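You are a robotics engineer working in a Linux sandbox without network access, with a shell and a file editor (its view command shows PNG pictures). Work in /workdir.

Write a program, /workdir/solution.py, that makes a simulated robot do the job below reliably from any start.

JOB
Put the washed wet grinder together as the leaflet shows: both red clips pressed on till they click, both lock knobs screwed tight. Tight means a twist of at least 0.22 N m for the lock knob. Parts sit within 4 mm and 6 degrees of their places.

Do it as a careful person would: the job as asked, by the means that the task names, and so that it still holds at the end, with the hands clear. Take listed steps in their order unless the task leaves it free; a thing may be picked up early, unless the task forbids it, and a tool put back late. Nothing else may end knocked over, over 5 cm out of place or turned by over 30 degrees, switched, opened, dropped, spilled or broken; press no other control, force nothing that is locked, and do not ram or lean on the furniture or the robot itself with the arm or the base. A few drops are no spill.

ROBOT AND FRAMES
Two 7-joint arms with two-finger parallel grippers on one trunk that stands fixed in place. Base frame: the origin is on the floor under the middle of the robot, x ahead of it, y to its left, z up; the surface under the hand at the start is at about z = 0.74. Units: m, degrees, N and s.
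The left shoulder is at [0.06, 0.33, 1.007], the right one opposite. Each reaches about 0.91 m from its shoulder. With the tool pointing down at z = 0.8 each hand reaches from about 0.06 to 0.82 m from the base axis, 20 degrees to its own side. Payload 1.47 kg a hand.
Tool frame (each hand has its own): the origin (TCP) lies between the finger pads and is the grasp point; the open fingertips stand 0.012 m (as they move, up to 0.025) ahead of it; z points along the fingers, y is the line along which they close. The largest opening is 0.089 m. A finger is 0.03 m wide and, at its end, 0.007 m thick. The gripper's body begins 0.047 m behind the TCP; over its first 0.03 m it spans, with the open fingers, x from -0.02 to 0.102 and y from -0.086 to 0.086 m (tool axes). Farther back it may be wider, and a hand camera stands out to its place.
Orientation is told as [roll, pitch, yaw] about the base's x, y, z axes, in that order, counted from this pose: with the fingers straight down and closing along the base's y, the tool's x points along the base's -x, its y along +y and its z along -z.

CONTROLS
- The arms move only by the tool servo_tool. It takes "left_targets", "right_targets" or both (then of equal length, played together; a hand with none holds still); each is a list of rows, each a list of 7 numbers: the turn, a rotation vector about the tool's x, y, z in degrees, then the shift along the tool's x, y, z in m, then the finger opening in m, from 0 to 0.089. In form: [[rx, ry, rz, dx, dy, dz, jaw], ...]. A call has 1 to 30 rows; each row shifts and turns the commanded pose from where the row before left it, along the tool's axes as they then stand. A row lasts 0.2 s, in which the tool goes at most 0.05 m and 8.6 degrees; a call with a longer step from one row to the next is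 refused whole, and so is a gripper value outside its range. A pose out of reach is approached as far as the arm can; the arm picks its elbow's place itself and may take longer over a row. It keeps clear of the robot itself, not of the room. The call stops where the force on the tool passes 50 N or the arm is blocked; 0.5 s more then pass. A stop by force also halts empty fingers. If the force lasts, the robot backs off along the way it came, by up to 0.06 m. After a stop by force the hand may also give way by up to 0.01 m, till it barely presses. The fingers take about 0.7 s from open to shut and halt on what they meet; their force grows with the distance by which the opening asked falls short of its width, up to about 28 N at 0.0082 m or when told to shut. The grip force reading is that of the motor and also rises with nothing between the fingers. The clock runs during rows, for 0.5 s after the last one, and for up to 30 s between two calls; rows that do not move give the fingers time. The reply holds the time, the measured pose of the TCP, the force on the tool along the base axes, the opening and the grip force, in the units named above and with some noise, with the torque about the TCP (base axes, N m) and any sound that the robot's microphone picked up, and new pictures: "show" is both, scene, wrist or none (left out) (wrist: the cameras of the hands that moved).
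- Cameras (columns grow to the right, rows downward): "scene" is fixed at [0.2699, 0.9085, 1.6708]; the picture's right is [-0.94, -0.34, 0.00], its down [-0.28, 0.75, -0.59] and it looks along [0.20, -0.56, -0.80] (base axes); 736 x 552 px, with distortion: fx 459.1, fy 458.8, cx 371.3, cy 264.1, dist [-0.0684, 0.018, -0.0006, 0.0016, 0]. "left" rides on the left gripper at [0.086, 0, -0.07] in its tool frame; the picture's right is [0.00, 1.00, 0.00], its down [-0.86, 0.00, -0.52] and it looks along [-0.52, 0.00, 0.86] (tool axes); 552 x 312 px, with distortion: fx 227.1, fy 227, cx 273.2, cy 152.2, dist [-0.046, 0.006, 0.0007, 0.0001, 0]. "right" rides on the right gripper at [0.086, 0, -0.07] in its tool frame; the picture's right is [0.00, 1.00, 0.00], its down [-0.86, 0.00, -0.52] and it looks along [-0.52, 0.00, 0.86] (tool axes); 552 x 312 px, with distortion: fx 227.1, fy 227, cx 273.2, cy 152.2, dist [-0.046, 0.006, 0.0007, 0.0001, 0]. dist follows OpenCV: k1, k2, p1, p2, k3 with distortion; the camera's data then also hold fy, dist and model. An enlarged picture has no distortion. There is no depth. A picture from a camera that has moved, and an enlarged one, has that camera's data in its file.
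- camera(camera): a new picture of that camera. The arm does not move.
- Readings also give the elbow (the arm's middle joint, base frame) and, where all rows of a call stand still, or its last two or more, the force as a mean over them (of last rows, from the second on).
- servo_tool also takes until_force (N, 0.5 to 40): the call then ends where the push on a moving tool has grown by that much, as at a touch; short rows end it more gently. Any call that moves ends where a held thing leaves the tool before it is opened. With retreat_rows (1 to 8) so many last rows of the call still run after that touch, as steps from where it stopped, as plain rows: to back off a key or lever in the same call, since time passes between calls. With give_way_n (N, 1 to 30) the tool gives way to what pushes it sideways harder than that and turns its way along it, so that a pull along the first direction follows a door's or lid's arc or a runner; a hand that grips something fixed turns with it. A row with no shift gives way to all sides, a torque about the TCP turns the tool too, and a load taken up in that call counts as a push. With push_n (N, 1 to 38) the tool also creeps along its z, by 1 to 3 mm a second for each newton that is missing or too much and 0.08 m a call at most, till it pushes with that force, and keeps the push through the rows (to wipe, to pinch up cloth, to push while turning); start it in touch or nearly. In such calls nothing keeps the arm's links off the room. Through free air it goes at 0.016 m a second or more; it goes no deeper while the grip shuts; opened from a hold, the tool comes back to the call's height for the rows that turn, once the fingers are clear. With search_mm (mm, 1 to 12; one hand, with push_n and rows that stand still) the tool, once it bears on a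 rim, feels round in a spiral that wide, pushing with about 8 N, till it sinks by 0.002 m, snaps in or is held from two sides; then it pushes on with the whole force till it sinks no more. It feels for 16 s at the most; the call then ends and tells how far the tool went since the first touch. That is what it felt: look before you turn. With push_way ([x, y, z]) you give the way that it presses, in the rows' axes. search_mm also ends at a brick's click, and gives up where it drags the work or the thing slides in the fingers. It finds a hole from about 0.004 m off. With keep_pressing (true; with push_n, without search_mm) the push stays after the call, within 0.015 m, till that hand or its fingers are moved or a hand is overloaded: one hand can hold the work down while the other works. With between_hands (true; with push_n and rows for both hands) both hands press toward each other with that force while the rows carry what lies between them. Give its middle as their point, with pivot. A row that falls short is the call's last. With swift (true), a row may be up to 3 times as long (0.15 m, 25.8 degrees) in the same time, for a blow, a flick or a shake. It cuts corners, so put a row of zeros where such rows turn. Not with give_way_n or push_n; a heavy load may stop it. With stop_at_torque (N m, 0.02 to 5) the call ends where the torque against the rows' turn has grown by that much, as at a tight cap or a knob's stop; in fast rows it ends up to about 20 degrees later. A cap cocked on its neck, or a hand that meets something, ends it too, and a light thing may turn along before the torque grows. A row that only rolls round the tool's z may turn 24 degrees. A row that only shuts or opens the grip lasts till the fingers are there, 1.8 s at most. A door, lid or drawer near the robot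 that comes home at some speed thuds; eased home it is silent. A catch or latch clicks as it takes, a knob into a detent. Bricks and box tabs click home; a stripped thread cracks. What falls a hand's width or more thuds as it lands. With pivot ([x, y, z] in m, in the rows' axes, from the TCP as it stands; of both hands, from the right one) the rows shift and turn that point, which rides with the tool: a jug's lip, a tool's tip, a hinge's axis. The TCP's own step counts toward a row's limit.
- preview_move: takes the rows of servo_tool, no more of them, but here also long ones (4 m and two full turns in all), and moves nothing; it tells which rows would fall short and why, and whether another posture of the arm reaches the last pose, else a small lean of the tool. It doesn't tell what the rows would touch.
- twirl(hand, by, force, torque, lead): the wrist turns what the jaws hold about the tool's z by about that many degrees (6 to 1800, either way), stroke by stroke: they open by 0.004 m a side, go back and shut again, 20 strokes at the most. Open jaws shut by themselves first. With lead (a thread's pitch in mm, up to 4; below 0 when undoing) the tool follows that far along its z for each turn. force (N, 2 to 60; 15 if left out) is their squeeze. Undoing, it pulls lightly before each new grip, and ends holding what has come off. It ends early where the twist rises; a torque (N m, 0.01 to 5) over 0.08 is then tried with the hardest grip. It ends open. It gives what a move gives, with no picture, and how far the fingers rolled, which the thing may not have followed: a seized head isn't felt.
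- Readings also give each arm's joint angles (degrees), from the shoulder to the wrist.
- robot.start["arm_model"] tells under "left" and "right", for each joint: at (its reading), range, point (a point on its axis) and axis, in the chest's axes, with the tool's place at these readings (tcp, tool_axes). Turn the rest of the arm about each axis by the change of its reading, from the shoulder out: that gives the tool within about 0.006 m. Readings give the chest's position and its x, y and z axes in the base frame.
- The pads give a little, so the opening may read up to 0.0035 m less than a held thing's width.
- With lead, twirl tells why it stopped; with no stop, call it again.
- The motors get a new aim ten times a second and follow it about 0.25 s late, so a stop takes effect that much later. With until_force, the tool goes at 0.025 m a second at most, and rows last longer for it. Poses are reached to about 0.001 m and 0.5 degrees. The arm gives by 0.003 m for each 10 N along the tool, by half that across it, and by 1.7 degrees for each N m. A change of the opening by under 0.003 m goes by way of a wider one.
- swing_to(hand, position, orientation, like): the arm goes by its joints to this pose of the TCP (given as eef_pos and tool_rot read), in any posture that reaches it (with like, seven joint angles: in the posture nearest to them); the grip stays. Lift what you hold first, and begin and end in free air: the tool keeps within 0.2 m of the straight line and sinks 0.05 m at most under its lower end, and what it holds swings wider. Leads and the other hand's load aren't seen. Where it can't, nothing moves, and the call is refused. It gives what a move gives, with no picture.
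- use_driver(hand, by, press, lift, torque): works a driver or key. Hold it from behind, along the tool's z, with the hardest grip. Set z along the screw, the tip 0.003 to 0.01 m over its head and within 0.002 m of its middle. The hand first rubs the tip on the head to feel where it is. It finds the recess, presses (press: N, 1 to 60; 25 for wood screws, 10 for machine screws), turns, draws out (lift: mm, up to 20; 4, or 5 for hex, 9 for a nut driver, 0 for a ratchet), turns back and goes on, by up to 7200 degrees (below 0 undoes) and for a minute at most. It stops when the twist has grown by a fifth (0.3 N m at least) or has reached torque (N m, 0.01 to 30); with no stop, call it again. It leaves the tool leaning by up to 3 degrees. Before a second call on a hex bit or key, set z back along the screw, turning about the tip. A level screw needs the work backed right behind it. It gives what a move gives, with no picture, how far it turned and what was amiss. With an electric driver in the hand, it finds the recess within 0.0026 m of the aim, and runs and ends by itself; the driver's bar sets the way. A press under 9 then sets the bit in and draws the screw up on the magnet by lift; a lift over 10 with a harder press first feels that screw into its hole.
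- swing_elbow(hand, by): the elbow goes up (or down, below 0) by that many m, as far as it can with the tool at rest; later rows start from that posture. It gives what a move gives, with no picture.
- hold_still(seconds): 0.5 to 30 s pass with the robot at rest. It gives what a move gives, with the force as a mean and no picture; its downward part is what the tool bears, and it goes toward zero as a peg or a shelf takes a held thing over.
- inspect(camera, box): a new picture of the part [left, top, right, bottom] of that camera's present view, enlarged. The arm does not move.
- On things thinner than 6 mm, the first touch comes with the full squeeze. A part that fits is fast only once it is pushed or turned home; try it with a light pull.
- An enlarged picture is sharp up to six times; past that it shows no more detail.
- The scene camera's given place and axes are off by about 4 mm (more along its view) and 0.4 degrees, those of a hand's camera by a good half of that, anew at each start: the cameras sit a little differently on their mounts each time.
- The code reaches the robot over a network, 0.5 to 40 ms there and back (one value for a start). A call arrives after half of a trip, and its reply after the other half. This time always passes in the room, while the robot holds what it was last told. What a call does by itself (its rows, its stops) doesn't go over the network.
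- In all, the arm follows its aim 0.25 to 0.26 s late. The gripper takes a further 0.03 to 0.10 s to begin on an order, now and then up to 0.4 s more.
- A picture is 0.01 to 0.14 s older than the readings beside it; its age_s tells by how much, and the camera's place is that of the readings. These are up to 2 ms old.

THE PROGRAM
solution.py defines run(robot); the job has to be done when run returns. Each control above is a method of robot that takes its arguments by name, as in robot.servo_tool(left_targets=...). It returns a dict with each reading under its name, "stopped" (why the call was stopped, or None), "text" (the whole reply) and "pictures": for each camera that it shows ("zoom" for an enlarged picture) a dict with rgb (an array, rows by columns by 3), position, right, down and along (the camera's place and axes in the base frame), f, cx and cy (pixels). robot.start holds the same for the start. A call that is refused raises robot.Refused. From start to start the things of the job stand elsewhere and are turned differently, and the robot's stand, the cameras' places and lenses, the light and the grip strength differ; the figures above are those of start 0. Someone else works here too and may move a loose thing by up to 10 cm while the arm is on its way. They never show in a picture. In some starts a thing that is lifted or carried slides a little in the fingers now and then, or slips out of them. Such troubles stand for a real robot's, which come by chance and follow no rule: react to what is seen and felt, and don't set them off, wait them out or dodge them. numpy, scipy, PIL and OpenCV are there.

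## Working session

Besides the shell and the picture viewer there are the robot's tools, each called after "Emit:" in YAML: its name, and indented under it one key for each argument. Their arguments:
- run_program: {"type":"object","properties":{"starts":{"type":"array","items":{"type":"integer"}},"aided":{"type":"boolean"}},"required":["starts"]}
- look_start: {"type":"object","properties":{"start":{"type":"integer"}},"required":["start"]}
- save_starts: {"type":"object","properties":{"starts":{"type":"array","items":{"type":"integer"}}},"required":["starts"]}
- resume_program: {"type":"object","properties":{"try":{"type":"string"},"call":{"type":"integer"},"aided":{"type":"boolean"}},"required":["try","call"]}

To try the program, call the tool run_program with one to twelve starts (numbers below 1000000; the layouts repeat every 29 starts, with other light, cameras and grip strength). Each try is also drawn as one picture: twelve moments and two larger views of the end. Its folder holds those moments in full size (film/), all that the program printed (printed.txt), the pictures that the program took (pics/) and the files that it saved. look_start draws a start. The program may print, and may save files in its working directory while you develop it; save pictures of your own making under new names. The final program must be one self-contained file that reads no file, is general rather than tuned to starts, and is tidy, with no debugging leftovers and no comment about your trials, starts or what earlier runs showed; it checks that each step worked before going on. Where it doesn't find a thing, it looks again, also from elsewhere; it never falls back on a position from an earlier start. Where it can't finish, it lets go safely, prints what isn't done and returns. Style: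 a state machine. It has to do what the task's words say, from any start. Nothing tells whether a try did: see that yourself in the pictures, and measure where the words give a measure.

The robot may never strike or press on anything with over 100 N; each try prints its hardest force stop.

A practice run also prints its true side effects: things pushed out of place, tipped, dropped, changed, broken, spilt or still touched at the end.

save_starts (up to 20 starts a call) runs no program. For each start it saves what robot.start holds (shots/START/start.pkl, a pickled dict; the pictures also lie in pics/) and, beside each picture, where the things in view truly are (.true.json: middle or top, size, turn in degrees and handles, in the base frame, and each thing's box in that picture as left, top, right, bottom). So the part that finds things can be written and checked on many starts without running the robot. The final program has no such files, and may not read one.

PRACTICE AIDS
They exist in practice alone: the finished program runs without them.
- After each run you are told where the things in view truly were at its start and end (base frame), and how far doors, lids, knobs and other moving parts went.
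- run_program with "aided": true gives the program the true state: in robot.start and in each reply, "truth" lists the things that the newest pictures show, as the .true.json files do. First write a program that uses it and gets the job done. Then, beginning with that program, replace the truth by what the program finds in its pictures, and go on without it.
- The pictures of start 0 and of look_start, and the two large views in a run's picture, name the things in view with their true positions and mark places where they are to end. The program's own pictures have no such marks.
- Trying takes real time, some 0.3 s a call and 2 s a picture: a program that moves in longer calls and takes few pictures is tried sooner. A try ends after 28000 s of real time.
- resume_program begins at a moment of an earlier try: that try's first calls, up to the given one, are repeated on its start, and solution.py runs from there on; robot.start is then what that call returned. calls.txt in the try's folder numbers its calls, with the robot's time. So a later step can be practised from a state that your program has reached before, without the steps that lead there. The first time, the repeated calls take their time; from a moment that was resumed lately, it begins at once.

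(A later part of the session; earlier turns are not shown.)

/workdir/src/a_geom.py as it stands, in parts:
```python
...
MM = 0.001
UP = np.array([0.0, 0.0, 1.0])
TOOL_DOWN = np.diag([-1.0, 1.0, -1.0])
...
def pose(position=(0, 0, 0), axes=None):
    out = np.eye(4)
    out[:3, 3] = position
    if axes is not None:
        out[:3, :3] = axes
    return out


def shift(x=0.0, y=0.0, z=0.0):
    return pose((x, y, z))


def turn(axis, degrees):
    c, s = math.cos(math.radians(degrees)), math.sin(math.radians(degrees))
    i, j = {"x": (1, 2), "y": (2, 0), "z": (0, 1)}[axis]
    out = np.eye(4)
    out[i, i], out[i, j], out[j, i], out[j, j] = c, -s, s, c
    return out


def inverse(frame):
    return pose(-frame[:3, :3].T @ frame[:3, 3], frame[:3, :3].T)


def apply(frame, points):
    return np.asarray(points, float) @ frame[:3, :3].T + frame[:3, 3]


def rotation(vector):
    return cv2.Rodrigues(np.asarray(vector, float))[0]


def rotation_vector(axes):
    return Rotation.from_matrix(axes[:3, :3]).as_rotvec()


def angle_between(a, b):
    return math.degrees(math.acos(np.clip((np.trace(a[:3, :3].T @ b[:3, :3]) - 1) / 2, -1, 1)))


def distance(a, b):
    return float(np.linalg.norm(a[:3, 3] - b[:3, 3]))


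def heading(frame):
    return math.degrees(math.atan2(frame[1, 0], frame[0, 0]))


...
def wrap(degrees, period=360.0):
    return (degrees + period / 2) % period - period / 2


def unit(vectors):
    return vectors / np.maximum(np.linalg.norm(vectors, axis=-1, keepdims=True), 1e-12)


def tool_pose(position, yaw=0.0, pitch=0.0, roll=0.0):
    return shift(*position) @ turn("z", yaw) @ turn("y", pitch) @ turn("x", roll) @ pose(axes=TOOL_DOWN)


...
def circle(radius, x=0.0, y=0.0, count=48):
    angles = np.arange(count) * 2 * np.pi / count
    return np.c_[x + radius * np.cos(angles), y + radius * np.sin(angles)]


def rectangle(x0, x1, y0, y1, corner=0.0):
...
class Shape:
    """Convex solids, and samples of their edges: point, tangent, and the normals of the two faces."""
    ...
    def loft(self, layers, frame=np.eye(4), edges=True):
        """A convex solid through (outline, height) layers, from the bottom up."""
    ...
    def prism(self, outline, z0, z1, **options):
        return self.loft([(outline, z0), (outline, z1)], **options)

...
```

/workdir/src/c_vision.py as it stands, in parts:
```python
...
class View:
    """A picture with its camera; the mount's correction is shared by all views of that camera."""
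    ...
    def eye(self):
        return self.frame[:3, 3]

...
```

View /workdir/pics/a.png

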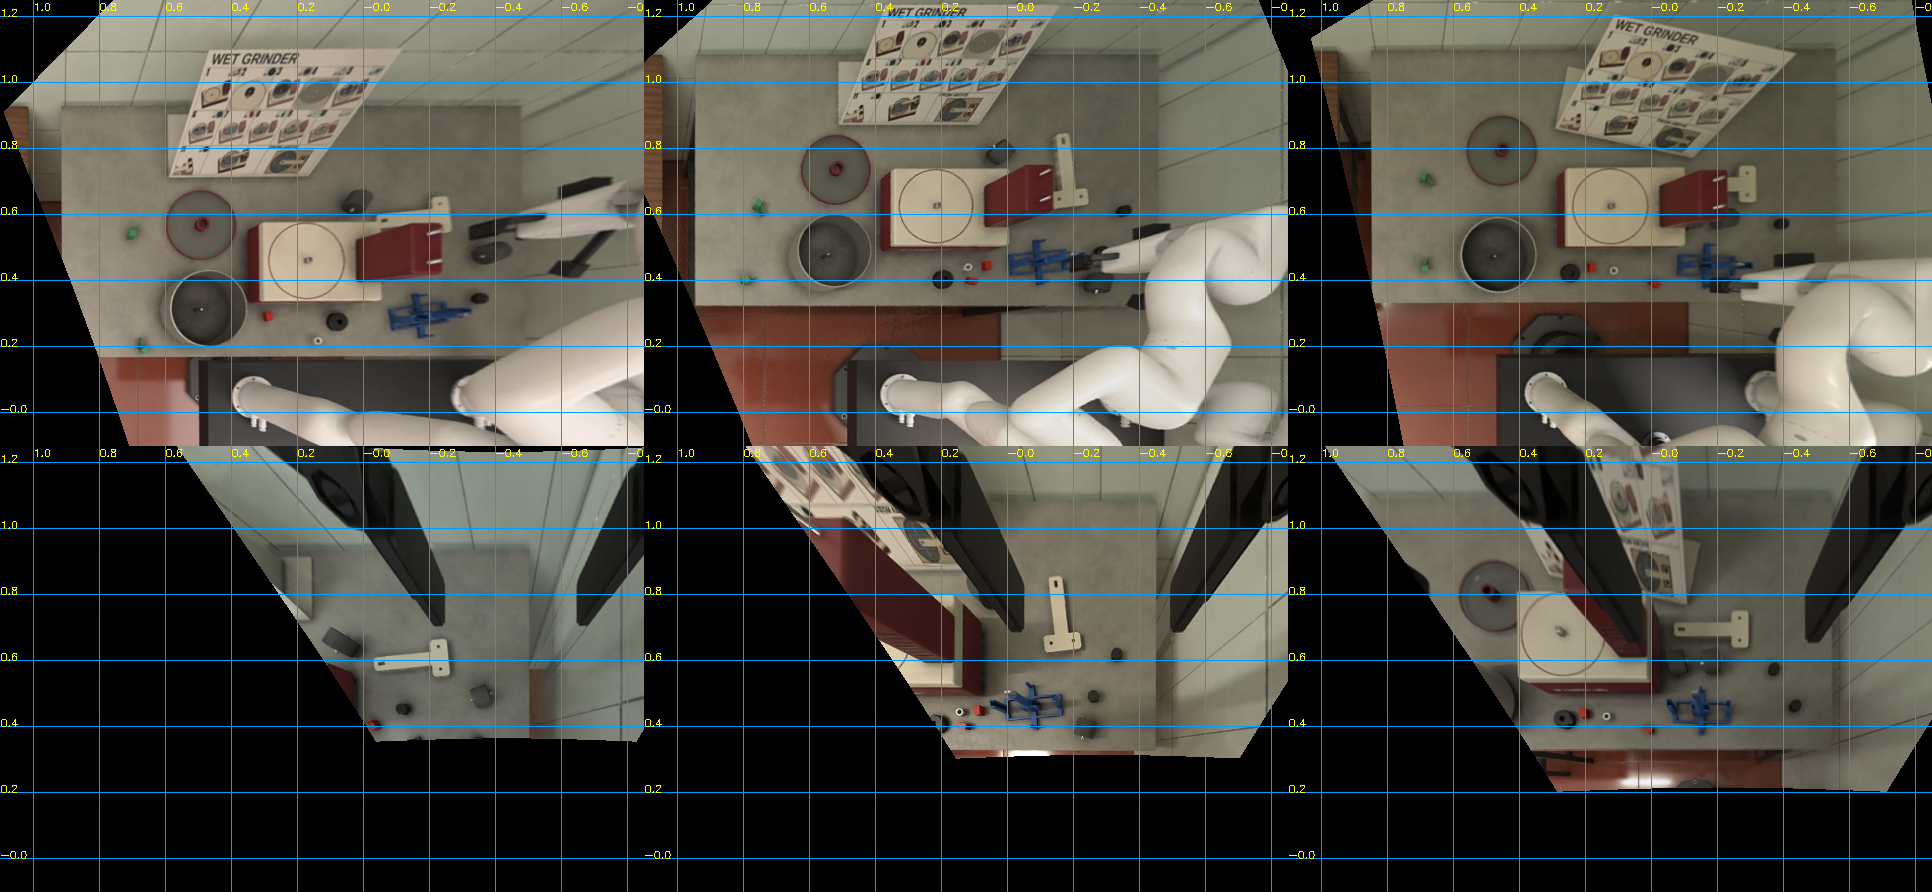

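```bash
cd /workdir; cat > src/b_parts.py <<'EOF'


# ---------------------------------------------------------------- the parts (mm, origin under the middle)

TABLE = 0.74
STUD_X, STUD_Y, STUD_TOP, TOWER_TOP = 172.0, 33.0, 248.0, 222.0
STONE_AXIS = shift(z=28 * MM) @ turn("y", 90)
WIPER_BLADE = shift(-1 * MM, 6 * MM) @ turn("z", -34)


def disc(radius, x=0.0, y=0.0):
    """A coarse outline round a circle, for clearance tests."""
    return circle(radius / math.cos(math.pi / 16), x, y, 16)


def square(half, x=0.0, y=0.0):
    return rectangle(x - half, x + half, y - half, y + half)


def rounded_block(x0, x1, half_width, z0, z1, radius):
    layers = [(rectangle(x0, x1, -half_width, half_width, radius + 0.5), z0)]
    for angle in np.radians([0, 30, 60, 90]):
        inset = radius * (1 - math.cos(angle))
        outline = rectangle(x0 + inset, x1 - inset, inset - half_width, half_width - inset, radius + 0.5 - inset)
        layers.append((outline, z1 - radius * (1 - math.sin(angle))))
    return layers


def base_shapes():
    look = Shape(7).loft(rounded_block(-117, 209, 109, 66, 84, 4.8))
    look.loft(rounded_block(135.5, 207.5, 59.8, 84, TOWER_TOP, 7.5))
    look.mark(circle(102.2, count=96), 84.6, -1).mark(circle(104.95, count=96), 84.6, 1)
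    look.spacing = 1.5 * MM
    look.loft([(square(7.05), 84), (square(7.05), 95.7), (square(5.5), 98)])
    bulk = Shape(8).box(-119, 213, -112, 112, 0, 84).box(135, 208, -60, 60, 84, TOWER_TOP).box(-7, 7, -7, 7, 84, 98)
    for y in (-STUD_Y, STUD_Y):
        stud, tip = circle(4, STUD_X, y, 16), circle(3, STUD_X, y, 16)
        look.loft([(stud, TOWER_TOP), (stud, STUD_TOP - 1.5), (tip, STUD_TOP)])
        bulk.prism(square(4, STUD_X, y), TOWER_TOP, STUD_TOP)
    return look, bulk


def leaflet_shapes():
    bulk = Shape(10).loft([(rectangle(-211, 211, -2, 195), 0), (rectangle(-211, 211, 125, 150), 266)])
    return bulk, bulk


def coupler_shapes():
    look = Shape(2).loft([(circle(28), 0), (circle(28), 11.7), (circle(25), 16)]).mark(square(7.4), 16, 1)
    return look, Shape(6).prism(disc(28), 0, 16)


def drum_shapes():
    look, bulk = Shape(7), Shape(10)
    look.mark(circle(99, count=96), 110, 1).mark(circle(102, count=96), 110, -1)
    look.spacing = 2 * MM
    look.loft([(circle(6, count=16), 24), (circle(6, count=16), 56), (circle(3.5, count=16), 60)])
    for angle in range(0, 360, 15):
        bulk.box(99.3, 102, -13.5, 13.5, 9, 110, frame=turn("z", angle))
    return look, bulk.prism(disc(100), 0, 24).prism(square(6), 24, 60)


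def bush_shapes():
    return Shape(1.5).prism(circle(11), 0, 12).mark(circle(6.55), 12, 1), Shape(6).prism(disc(11), 0, 12)


def cradle_shapes():
    look, bulk = Shape(3), Shape(8)
    for side in (-1, 1):
        look.box(-85, 85, side * 27, side * 32.4, 0, 7.4).box(side * 73.5, side * 85, -27, 27, 0, 7.4)
        look.box(-7.9, 7.9, side * 12.8, side * 68, 0, 7.4)
        peg = square(3.45, 0, side * 60)
        look.loft([(peg, 7.4), (peg, 31.8), (square(2.3, 0, side * 60), 34.3)])
        look.box(side * 82, side * 85, -4.5, 4.5, 7.4, 61.3).box(side * 73.5, side * 82, -4.5, 4.5, 7.4, 16)
        look.box(side * 9, side * 24.5, -4.6, 4.6, 5.5, 16)
        for x0, x1, z0, z1 in ((73.5, 85, 7.4, 61.3), (7, 24.5, 5.5, 39.8)):
            for y in (-1, 1):
                cheek, mouth = (rectangle(side * x0, side * x1, y * inner, y * 10.45) for inner in (4.6, 7))
                look.loft([(cheek, z0), (cheek, z1 - 4.4), (mouth, z1)])
        bulk.box(side * 73.5, side * 85, -10.5, 10.5, 0, 61.5).prism(square(4, 0, side * 60), 0, 34.5)
    look.prism(circle(13.5, count=24), 5.5, 39.8).prism(circle(10, count=24), 39.8, 101.5)
    look.spacing = 1.5 * MM
    tang = rectangle(-9, 9, -4, 4)
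    look.loft([(tang, 101.5), (tang, 115), (rectangle(-7.2, 7.2, -2.1, 2.1), 118)])
    bulk.box(-85, 85, -32.5, 32.5, 0, 7.5).box(-8, 8, -68, 68, 0, 7.5).box(-24.5, 24.5, -13.5, 13.5, 0, 40)
    return look, bulk.prism(disc(10), 40, 118)


def stone_shapes():
    look = Shape(2).loft([(circle(27.3), -23), (circle(28), -22.3), (circle(28), 22.3), (circle(27.3), 23)], STONE_AXIS)
    for z0, z1 in ((-32, -23), (23, 32)):
        look.prism(circle(4, count=12), z0, z1, frame=STONE_AXIS)
    return look, Shape(8).prism(disc(28), -23, 23, frame=STONE_AXIS).prism(square(4), -32, 32, frame=STONE_AXIS)


def clip_shapes():
    return Shape(1.2).box(-8.35, 8.35, -13.4, 13.4, 0, 17.5), Shape(6).box(-8.5, 8.5, -13.5, 13.5, 0, 18)


def wiper_shapes():
    return [Shape(spacing).box(-8.8, 8.8, -7.9, 7.9, 0, 44).box(-1.7, 1.7, 0, 29.3, 0, 34, frame=WIPER_BLADE)
            for spacing in (1.5, 6)]


def lid_shapes():
    look = Shape(7).mark(circle(104, count=96), 9.8).prism(circle(19.5), 9.8, 24).mark(circle(12), 24, 1)
    return look, Shape(10).prism(disc(104), 0, 10).prism(disc(20), 10, 24)


def arm_shapes():
    look = Shape(4).prism(rectangle(-21.6, 160, -19.9, 19.9, 8), 0, 13).prism(rectangle(148.2, 197.8, -53.6, 53.6, 10), 0, 13)
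    look.spacing = 1.5 * MM
    look.mark(rectangle(-9.85, 9.85, -4.9, 4.9), 13, 1)
    for y in (-STUD_Y, STUD_Y):
        look.mark(circle(4.7, STUD_X, y, 20), 13, 1)
    return look, Shape(8).box(-22, 150, -20, 20, 0, 13).box(148, 198, -54, 54, 0, 13)


def knob_shapes():
    look = Shape(2).loft([(circle(15.7), 7), (circle(15.7), 21), (circle(15), 22)]).prism(circle(10), 0, 7)
    return look, Shape(6).prism(disc(16.5), 0, 22)


class Kind:
    """A sort of part: `look` is its shape for the cameras, `bulk` for clearance; it repeats every `period` degrees."""

    def __init__(self, name, shapes, count, period):
        self.name, self.count, self.period = name, count, period
        self.look, self.bulk = shapes
        corners = np.concatenate(self.bulk.corners)
        self.low, self.high = corners.min(0), corners.max(0)
        self.middle = (self.low + self.high) / 2
        self.radius = float(np.linalg.norm(corners - self.middle, axis=1).max())


BASE = Kind("grinder base", base_shapes(), 1, 360)
LEAFLET = Kind("leaflet", leaflet_shapes(), 1, 360)
COUPLER = Kind("black coupler", coupler_shapes(), 1, 90)
DRUM = Kind("grinder drum", drum_shapes(), 1, 0)
BUSH = Kind("white bush", bush_shapes(), 1, 0)
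CRADLE = Kind("roller cradle", cradle_shapes(), 1, 180)
STONE = Kind("roller stone", stone_shapes(), 2, 180)
CLIP = Kind("red clip", clip_shapes(), 2, 180)
WIPER = Kind("green wiper", wiper_shapes(), 2, 360)
LID = Kind("drum lid", lid_shapes(), 1, 0)
ARM = Kind("lock arm", arm_shapes(), 1, 360)
KNOB = Kind("lock knob", knob_shapes(), 2, 0)


class Thing:
    def __init__(self, kind, frame):
        self.kind, self.frame = kind, frame
        self.fitted = False

    @property
    def middle(self):
        return apply(self.frame, self.kind.middle)

    def gap(self, points):
        """The least distance from any of the points to this thing (capped)."""
        local = apply(inverse(self.frame), points)
        local = local[((local > self.kind.low - 0.04) & (local < self.kind.high + 0.04)).all(1)]
        if not len(local):
            return 0.04
        return min(float((local @ normals.T - offsets).max(1).min()) for normals, offsets in self.kind.bulk.solids)


# ---------------------------------------------------------------- the hand (tool frame)

def tip_reach(opening):
    """How far the fingertips stand ahead of the TCP; the linkage swings them forward as it shuts."""
    return math.sqrt(0.055 ** 2 - (0.0355 - (0.089 - opening) / 2) ** 2) - 0.030


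def finger_shape(opening, grow=0.0):
    half, tip = opening / 2 / MM, tip_reach(opening) / MM
    knuckle_y = half + np.interp(opening, [0.02, 0.06, 0.089], [52, 47, 41.5])
    knuckle_z = tip - np.interp(opening, [0, 0.02, 0.06, 0.089], [61, 68, 77, 80])
    shape = Shape(5)
    for side in (-1, 1):
        shape.box(-15 - grow, 15 + grow, side * (half - grow), side * (half + 7 + grow), tip - 38, tip + grow)
        shape.box(-8 - grow, 8 + grow, side * (half + 7), side * (half + 14 + grow), tip - 40, tip - 9 + grow)
        shape.loft([(rectangle(-13, 13, side * (half + 3), side * knuckle_y), knuckle_z - 6),
                    (rectangle(-13, 13, side * (half + 3), side * knuckle_y), knuckle_z + 4),
                    (rectangle(-14, 14, side * (half + 3), side * (half + 19)), tip - 39)])
    return shape


def palm_points():
    shape = Shape(7)
    for z0, z1 in ((-75, -47), (-103, -75), (-131, -103), (-160, -131)):
        shape.loft([(rectangle(np.interp(z, [-160, -47], [-38, -20]), np.interp(z, [-160, -47], [38, 29]), -52, 52), z)
                    for z in (z0, z1)])
    shape.box(-57, -32, -13, 13, -120, -82)
    camera = shift(92 * MM, 0, -83 * MM) @ turn("y", -31)
    shape.box(-13, 13, -13, 13, -13, 13, frame=camera).box(-72, -13, -5, 5, -5, 5, frame=camera)
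    return shape.point


PALM = palm_points()


def hand_points(opening):
    return np.r_[finger_shape(opening).point, PALM]
EOF
cat > src/d_arm.py <<'EOF'


# ---------------------------------------------------------------- the arms

WIDE = 0.089


class Halted(Exception):
    """A move ended early."""


class Hand:
    """One arm: its readings, its kinematics and its moves."""

    def __init__(self, rig, side):
        self.rig, self.side = rig, side
        start = rig.robot.start
        model = start["arm_model"][side]
        chest = pose(start["chest position"], np.array(start["chest axes"]).T)
        self.home = np.radians(model["at"])
        self.limits = np.radians(model["range"])
        self.pivots = apply(chest, model["point"])
        self.axes = unit(np.array(model["axis"]) @ chest[:3, :3].T)
        self.crosses = np.array([np.cross(np.eye(3), axis) for axis in self.axes])
        self.rest = chest @ pose(model["tcp"], Rotation.from_matrix(np.array(model["tool_axes"]).T).as_matrix())
        self.shoulder = self.pivots[1]
        self.mount = np.eye(4)
        self.jaw = WIDE
        picture = View(start["pictures"][side])
        self.lens = picture
        self.camera = inverse(self.tool) @ picture.stated

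    # readings

    def reading(self, name):
        return self.rig.reply[f"{self.side}_{name}"]

    @property
    def tool(self):
        roll, pitch, yaw = self.reading("tool_rot")
        return tool_pose(self.reading("eef_pos"), yaw, pitch, roll)

    @property
    def joints(self):
        return np.radians(self.reading("joint angles"))

    @property
    def width(self):
        return self.reading("grip_width")

    @property
    def force(self):
        return np.array(self.reading("contact_force"))

    # kinematics

    def chain(self, joints):
        """The joints' pivots and axes, and the tool's pose."""
        change = (joints - self.home)[:, None, None]
        turns = np.eye(3) + np.sin(change) * self.crosses + (1 - np.cos(change)) * self.crosses @ self.crosses
        axes, offset = np.eye(3), np.zeros(3)
        pivots, directions = np.zeros((7, 3)), np.zeros((7, 3))
        for i in range(7):
            pivots[i], directions[i] = axes @ self.pivots[i] + offset, axes @ self.axes[i]
            axes = axes @ turns[i]
            offset = pivots[i] - axes @ self.pivots[i]
        return pivots, directions, pose(offset, axes) @ self.rest

    def solve(self, goal, seed=None):
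        """Joint angles for a tool pose with the elbow up, or None. The last joint may leave its range."""
        joints = (self.home if seed is None else seed).copy()
        if np.linalg.norm(goal[:3, 3] - self.shoulder) > 0.92:
            return None
        for count in range(40):
            pivots, axes, tool = self.chain(joints)
            error = np.r_[goal[:3, 3] - tool[:3, 3], 0.25 * cv2.Rodrigues(goal[:3, :3] @ tool[:3, :3].T)[0][:, 0]]
            jacobian = np.c_[np.cross(axes, tool[:3, 3] - pivots), 0.25 * axes].T
            back = jacobian.T @ np.linalg.inv(jacobian @ jacobian.T + 1e-4 * np.eye(6))
            rise = np.r_[np.cross(axes[:3], pivots[3] - pivots[:3])[:, 2], np.zeros(4)]
            swivel = 4.0 * (rise - back @ (jacobian @ rise)) * (count < 25)
            if np.linalg.norm(error) < 1e-3 and np.abs(swivel).max() < 0.01:
                span = np.linalg.norm(pivots[5] - self.shoulder)
                free = (joints[:6] > self.limits[:6, 0] + 0.08) & (joints[:6] < self.limits[:6, 1] - 0.08)
                return joints if span < 0.645 and free.all() else None
            step = back @ error + swivel
            joints += step * min(1.0, 0.6 / np.abs(step).max())
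        return None

    def posture(self, goal, seed=None):
        """Like solve, with the last joint inside its range."""
        joints = self.solve(goal, seed)
        if joints is None:
            return None
        joints[6] = wrap(joints[6], 2 * np.pi)
        return joints if abs(joints[6]) < math.radians(163) else None

    def link_points(self, joints):
        """Points along the middle of the forearm and wrist; the links are about 5 cm thick round them."""
        pivots, axes, tool = self.chain(joints)
        knee = apply(tool, [0, 0, -0.247])
        lines = [(pivots[3], pivots[5], 10), (pivots[5], knee, 3), (knee, apply(tool, [0, 0, -0.18]), 3),
                 (pivots[5] - 0.035 * axes[5], pivots[5] + 0.035 * axes[5], 2)]
        return np.concatenate([np.linspace(a, b, count) for a, b, count in lines])

    def sweep(self, start, start_joints, goal, goal_joints):
        """Poses from one to the other, round the shoulder, with the wrist turning the way its range allows."""
        ends = []
        for frame, joints in ((start, start_joints), (goal, goal_joints)):
            x, y, z = frame[:3, 3] - self.shoulder
            sideways = np.cross(-UP, frame[:3, 2])
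            tilt = unit(sideways) * math.atan2(np.linalg.norm(sideways), -frame[2, 2])
            yaw = heading(rotation(-tilt) @ frame[:3, :3] @ TOOL_DOWN)
            spin = math.degrees(math.atan2(y, x) + joints[6] * self.axes[6, 2])
            ends.append(np.r_[math.hypot(x, y), math.atan2(y, x), z, tilt, spin + wrap(yaw - spin - 180) + 180, spin])
        first, last = ends
        expected = last[7] - first[7]
        last[6] = first[6] + expected + wrap(last[6] - first[6] - expected)
        length = math.hypot(distance(start, goal), 0.3 * (last[1] - first[1]))
        swing = abs(last[6] - first[6]) + math.degrees(np.linalg.norm(last[3:6] - first[3:6]))
        poses = []
        for share in np.linspace(0, 1, 2 + int(max(length / 0.02, swing / 12)))[1:]:
            radius, bearing, z, *tilt, yaw, _ = first + share * (last - first)
            position = self.shoulder + [radius * math.cos(bearing), radius * math.sin(bearing), z]
            poses.append(pose(position, rotation(tilt) @ turn("z", yaw)[:3, :3] @ TOOL_DOWN))
        return poses

    # moves

    def servo(self, rows, **options):
        rows = [[float(value) for value in row] for row in rows]
        return self.rig.call("servo_tool", **{f"{self.side}_targets": rows}, **options)

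    def rows_along(self, poses, pace, spin=8.0):
        """Rows through the poses from the present one; `pace` is the longest step, eased at both ends."""
        poses = [self.tool] + list(poses)
        costs = [max(distance(a, b) / pace, angle_between(a, b) / spin, 1e-6) for a, b in zip(poses, poses[1:])]
        marks = np.r_[0, np.cumsum(costs)]
        steps = np.ones(max(1, math.ceil(marks[-1])))
        if pace > 0.012 and len(steps) > 1:
            steps = np.r_[0.5, np.ones(max(0, math.ceil(marks[-1] - 1.25))), 0.55, 0.2]
        rows, last = [], poses[0]
        for mark in np.cumsum(steps) / steps.sum() * marks[-1]:
            i = min(int(np.searchsorted(marks, mark)), len(poses) - 1)
            a, b, share = poses[i - 1], poses[i], (mark - marks[i - 1]) / costs[i - 1]
            swing = rotation(share * rotation_vector(inverse(a) @ b))
            here = pose(a[:3, 3] + share * (b[:3, 3] - a[:3, 3]), a[:3, :3] @ swing)
            step, last = inverse(last) @ here, here
            rows.append([*np.degrees(rotation_vector(step)), *step[:3, 3], self.jaw])
        return rows

    def follow(self, poses, pace=0.045, spin=8.0, **options):
        """Go through the poses; tells why the move ended early, or None."""
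        rows = self.rows_along(poses, pace, spin)
        for first in range(0, len(rows), 30):
            stopped = self.servo(rows[first:first + 30], **options)["stopped"]
            if stopped:
                return stopped
        return None

    def go(self, poses, pace=0.045, spin=8.0, **options):
        stopped = self.follow(poses, pace, spin, **options)
        if stopped:
            raise Halted(stopped)

    def settle(self, goal, within=0.6 * MM, tries=5):
        """Nudge the tool until the reading agrees with the goal."""
        for _ in range(tries):
            error = (goal[:3, 3] - self.tool[:3, 3]) * [1, 1, 0.6]
            if np.linalg.norm(error) < within and angle_between(goal, self.tool) < 0.4:
                return
            self.go([goal], 0.01)

    def wait(self, rows=2):
        """Stand still; the force is then a mean."""
        self.servo([[0] * 6 + [self.jaw]] * rows)

    def set_jaw(self, opening):
        self.jaw = float(np.clip(opening, 0, WIDE))
        return self.servo([[0] * 6 + [self.jaw]])

    # the camera

    def aim(self, point, range_, yaw, pitch):
        """The tool pose from which the camera looks straight at the point."""
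        frame = tool_pose((0, 0, 0), yaw, pitch)
        return shift(*(point - apply(frame @ self.camera, [0, 0, range_]))) @ frame

    def as_view(self, picture):
        view = View(picture, self.mount)
        view.tool = view.stated @ inverse(self.camera)
        view.screens = [(finger_shape(self.width, 1.2), view.tool)]
        return view

    def picture(self):
        return self.as_view(self.rig.robot.camera(camera=self.side)["pictures"][self.side])

    def close_up(self, points):
        """An enlarged picture of the points, or None if they are out of view."""
        lens = self.lens
        local = apply(inverse(self.tool @ self.camera @ self.mount), points)
        pixels = lens.pixels(local[local[:, 2] > 0.02])
        if not len(pixels):
            return None
        size = np.array([lens.width, lens.height])
        low, high = np.clip(pixels.min(0), 0, size), np.clip(pixels.max(0), 0, size)
        if (high - low).min() < 3:
            return None
        half = size / 2 * np.clip(((high - low) / size).max(), 1 / 6, 1)
        centre = np.clip((low + high) / 2, half, size - half)
        box = [int(value) for value in np.round(np.r_[centre - half, centre + half])]
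        return self.as_view(self.rig.robot.inspect(camera=self.side, box=box)["pictures"]["zoom"])


class Rig:
    """The robot, with its latest readings."""

    def __init__(self, robot):
        self.robot, self.reply = robot, robot.start
        self.left, self.right = Hand(self, "left"), Hand(self, "right")

    def call(self, control, **arguments):
        self.reply = getattr(self.robot, control)(**arguments)
        return self.reply
EOF
cat > dev/collect.py <<'EOF'
import pickle
def run(robot):
    rig=Rig(robot);S=[];log=[]
    truth={(t['name'],tuple(t['centre'])):t for t in robot.start['truth']}
    def mv(h,goal):
        q=h.posture(goal)
        if q is None: print('no ik',goal[:3,3]);return False
        st=h.follow(h.sweep(h.tool,h.joints,goal,q))
        print(h.side,np.degrees(q).round(0),np.degrees(h.joints).round(0),h.chain(q)[0][3].round(2),h.reading('elbow'),round(distance(goal,h.tool)*1e3,1),st)
        log.append((h.side,h.joints,h.tool))
        return True
    def snap(h,tag,pts=None):
        r=robot.camera(camera=h.side) if pts is None else None
        if r:
            for t in r['truth']: truth[(t['name'],tuple(t['centre']))]=t
            v=h.as_view(r['pictures'][h.side])
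        else: v=h.close_up(pts)
        if v: S.append((tag,h.side,dict(rgb=v.rgb,f=v.focal[0],fy=v.focal[1],cx=v.centre[0],cy=v.centre[1],dist=v.lens,position=v.stated[:3,3],right=v.stated[:3,0],down=v.stated[:3,1],along=v.stated[:3,2]),v.tool,h.width))
    L,R=rig.left,rig.right
    mv(L,tool_pose((0.35,0.35,1.1),180))
    for x,y in ((0.38,-0.25),(0.68,-0.15)):
        mv(R,R.aim(np.array([x,y,TABLE]),0.44,180,31));snap(R,'survey')
    def T(n): return [t for k,t in truth.items() if k[0]==n][0]
    c=np.array(T('roller cradle')['centre']);c[2]=0.79
    box=np.array(list(itertools.product((-1,1),repeat=3)))
    mv(R,R.aim(c,0.36,180,20))
    for yaw,pitch,d in ((180,25,0.22),(90,0,0.26),(270,10,0.3)):
        mv(R,R.aim(c,d,yaw,pitch));snap(R,'calR',c+box*[0.07,0.09,0.04])
    mv(R,tool_pose((0.25,-0.52,1.1),150))
    for x,y in ((0.36,0.18),(0.38,0.62),(0.66,0.62),(0.66,0.25)):
        mv(L,L.aim(np.array([x,y,TABLE]),0.44,180,31));snap(L,'survey')
    b=T('grinder base');B=shift(*b['centre'][:2],TABLE)@turn('z',b['yaw'])@shift(-0.047)
    ring=apply(B,np.c_[circle(110),np.full(48,84)]*MM)
    for yaw,pitch,d in ((180,31,0.30),(270,0,0.25),(180,0,0.2),(20,10,0.28)):
        if mv(L,L.aim(apply(B,[0,0,0.084]),d,yaw,pitch)):
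            snap(L,'calL',ring);snap(L,'calL',apply(B,[0,0,0.09])+box*0.012)
    for yaw,pitch,d in ((20,10,0.2),(180,20,0.2)):
        if mv(L,L.aim(apply(B,[0.172,0,0.235]),d,yaw,pitch)): snap(L,'calL',apply(B,[0.172,0,0.235]+box*[0.03,0.045,0.015]))
    pickle.dump((S,list(truth.values()),log),open('z.pkl','wb'))
EOF
cat src/a_geom.py src/b_parts.py src/c_vision.py src/d_arm.py dev/collect.py > solution.py; python3 - <<'EOF'
import pickle,time,numpy as np
exec(open('/workdir/solution.py').read())
class R: start=pickle.load(open('/workdir/shots/0/start.pkl','rb'))
rig=Rig(R)
for h in (rig.left,rig.right):
    print(h.camera.round(4))
    t=time.time()
    for g in (tool_pose((0.45,0.23,0.9),180),tool_pose((0.25,0.25,0.77),180),tool_pose((0.66,0.25,1.08),0,-22),tool_pose((0.3,-0.4,0.77),90),tool_pose((0.3,0.8,0.77),90),tool_pose((0.77,0.28,0.8),90)):
        q=h.solve(g);print(None if q is None else np.degrees(q).round(0))
    print(time.time()-t)
print(len(hand_points(0.05)),[(k.name,len(k.look.point),len(k.bulk.point)) for k in (BASE,CRADLE,STONE,DRUM,ARM)])
EOF
```

```text
[[-1.000e-04 -8.558e-01 -5.173e-01  8.530e-02]
 [ 1.000e+00  2.000e-04 -5.000e-04  5.000e-04]
 [ 5.000e-04 -5.173e-01  8.558e-01 -7.010e-02]
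 [ 0.000e+00  0.000e+00  0.000e+00  1.000e+00]]
[  14.   -8.   -0.  137.   -0.   51. -346.]
None
[   7.    8.    2.   96.   -4.   54. -169.]
None
[ -57.   28.   -6.  115.    5.   37. -156.]
[  4.  64.  -0.  45.   0.  71. -86.]
0.0755760669708252
[[-2.000e-04 -8.560e-01 -5.169e-01  8.560e-02]
 [ 1.000e+00  2.000e-04 -6.000e-04  2.000e-04]
 [ 6.000e-04 -5.169e-01  8.560e-01 -7.120e-02]
 [ 0.000e+00  0.000e+00  0.000e+00  1.000e+00]]
None
None
None
[-29. -16.  16. 173.  11.  23.  66.]
None
None
0.07261991500854492
1012 [('grinder base', 2800, 548), ('roller cradle', 3134, 592), ('roller stone', 1680, 168), ('grinder drum', 528, 1528), ('lock arm', 608, 200)]
```

```bash
cd /workdir && ls -la . src dev runs shots | head -100 && wc -l src/* dev/*.py
```

```text
.:
total 68
drwxr-xr-x  8 agent agent  4096 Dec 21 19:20 .
drwxr-xr-x 22 root  root   4096 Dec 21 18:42 ..
drwxr-xr-x  2 agent agent  4096 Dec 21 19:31 dev
drwxr-xr-x  2 agent agent  4096 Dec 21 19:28 pics
drwxr-xr-x 10 agent agent  4096 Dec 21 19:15 runs
drwxr-xr-x 17 agent agent  4096 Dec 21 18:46 shots
-rw-r--r--  1 agent agent 33440 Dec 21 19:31 solution.py
drwxr-xr-x  2 agent agent  4096 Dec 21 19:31 src
drwxr-xr-x  3 agent agent  4096 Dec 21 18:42 start0

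dev:
total 44
drwxr-xr-x 2 agent agent 4096 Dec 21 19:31 .
drwxr-xr-x 8 agent agent 4096 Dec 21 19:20 ..
-rw-r--r-- 1 agent agent 2731 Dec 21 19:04 ba0.py
-rw-r--r-- 1 agent agent  176 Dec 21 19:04 cal0_left.npy
-rw-r--r-- 1 agent agent  176 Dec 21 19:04 cal0_right.npy
-rw-r--r-- 1 agent agent 2310 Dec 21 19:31 collect.py
-rw-r--r-- 1 agent agent 3298 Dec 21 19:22 dims.py
-rw-r--r-- 1 agent agent 2179 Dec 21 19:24 dims2.py
-rw-r--r-- 1 agent agent 2706 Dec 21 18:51 lib0.py
-rw-r--r-- 1 agent agent  645 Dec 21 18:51 mont.py
-rw-r--r-- 1 agent agent  457 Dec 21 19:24 mount0.pkl

runs:
total 40
drwxr-xr-x 10 agent agent 4096 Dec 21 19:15 .
drwxr-xr-x  8 agent agent 4096 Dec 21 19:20 ..
drwxr-xr-x  4 agent agent 4096 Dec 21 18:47 002_start0
drwxr-xr-x  4 agent agent 4096 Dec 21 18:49 003_start0
drwxr-xr-x  4 agent agent 4096 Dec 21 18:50 004_start0
drwxr-xr-x  4 agent agent 4096 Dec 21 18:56 005_start0
drwxr-xr-x  4 agent agent 4096 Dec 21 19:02 006_start0
drwxr-xr-x  4 agent agent 4096 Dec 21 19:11 007_start0
drwxr-xr-x  4 agent agent 4096 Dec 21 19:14 008_start0
drwxr-xr-x  4 agent agent 4096 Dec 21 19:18 009_start0

shots:
total 68
drwxr-xr-x 17 agent agent 4096 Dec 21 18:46 .
drwxr-xr-x  8 agent agent 4096 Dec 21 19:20 ..
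drwxr-xr-x  3 agent agent 4096 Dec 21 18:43 0
drwxr-xr-x  3 agent agent 4096 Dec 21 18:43 1
drwxr-xr-x  3 agent agent 4096 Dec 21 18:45 10
drwxr-xr-x  3 agent agent 4096 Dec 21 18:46 11
drwxr-xr-x  3 agent agent 4096 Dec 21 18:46 12
drwxr-xr-x  3 agent agent 4096 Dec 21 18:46 13
drwxr-xr-x  3 agent agent 4096 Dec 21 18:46 14
drwxr-xr-x  3 agent agent 4096 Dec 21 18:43 2
drwxr-xr-x  3 agent agent 4096 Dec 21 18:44 3
drwxr-xr-x  3 agent agent 4096 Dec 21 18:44 4
drwxr-xr-x  3 agent agent 4096 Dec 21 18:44 5
drwxr-xr-x  3 agent agent 4096 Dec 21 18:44 6
drwxr-xr-x  3 agent agent 4096 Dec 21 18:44 7
drwxr-xr-x  3 agent agent 4096 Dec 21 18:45 8
drwxr-xr-x  3 agent agent 4096 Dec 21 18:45 9

src:
total 48
drwxr-xr-x 2 agent agent  4096 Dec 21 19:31 .
drwxr-xr-x 8 agent agent  4096 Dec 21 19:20 ..
-rw-r--r-- 1 agent agent  6918 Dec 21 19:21 a_geom.py
-rw-r--r-- 1 agent agent  8865 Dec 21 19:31 b_parts.py
-rw-r--r-- 1 agent agent  5244 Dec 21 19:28 c_vision.py
-rw-r--r-- 1 agent agent 10103 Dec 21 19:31 d_arm.py
  178 src/a_geom.py
  204 src/b_parts.py
  107 src/c_vision.py
  223 src/d_arm.py
   52 dev/ba0.py
   39 dev/collect.py
   58 dev/dims.py
   34 dev/dims2.py
   53 dev/lib0.py
   12 dev/mont.py
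  960 total
```

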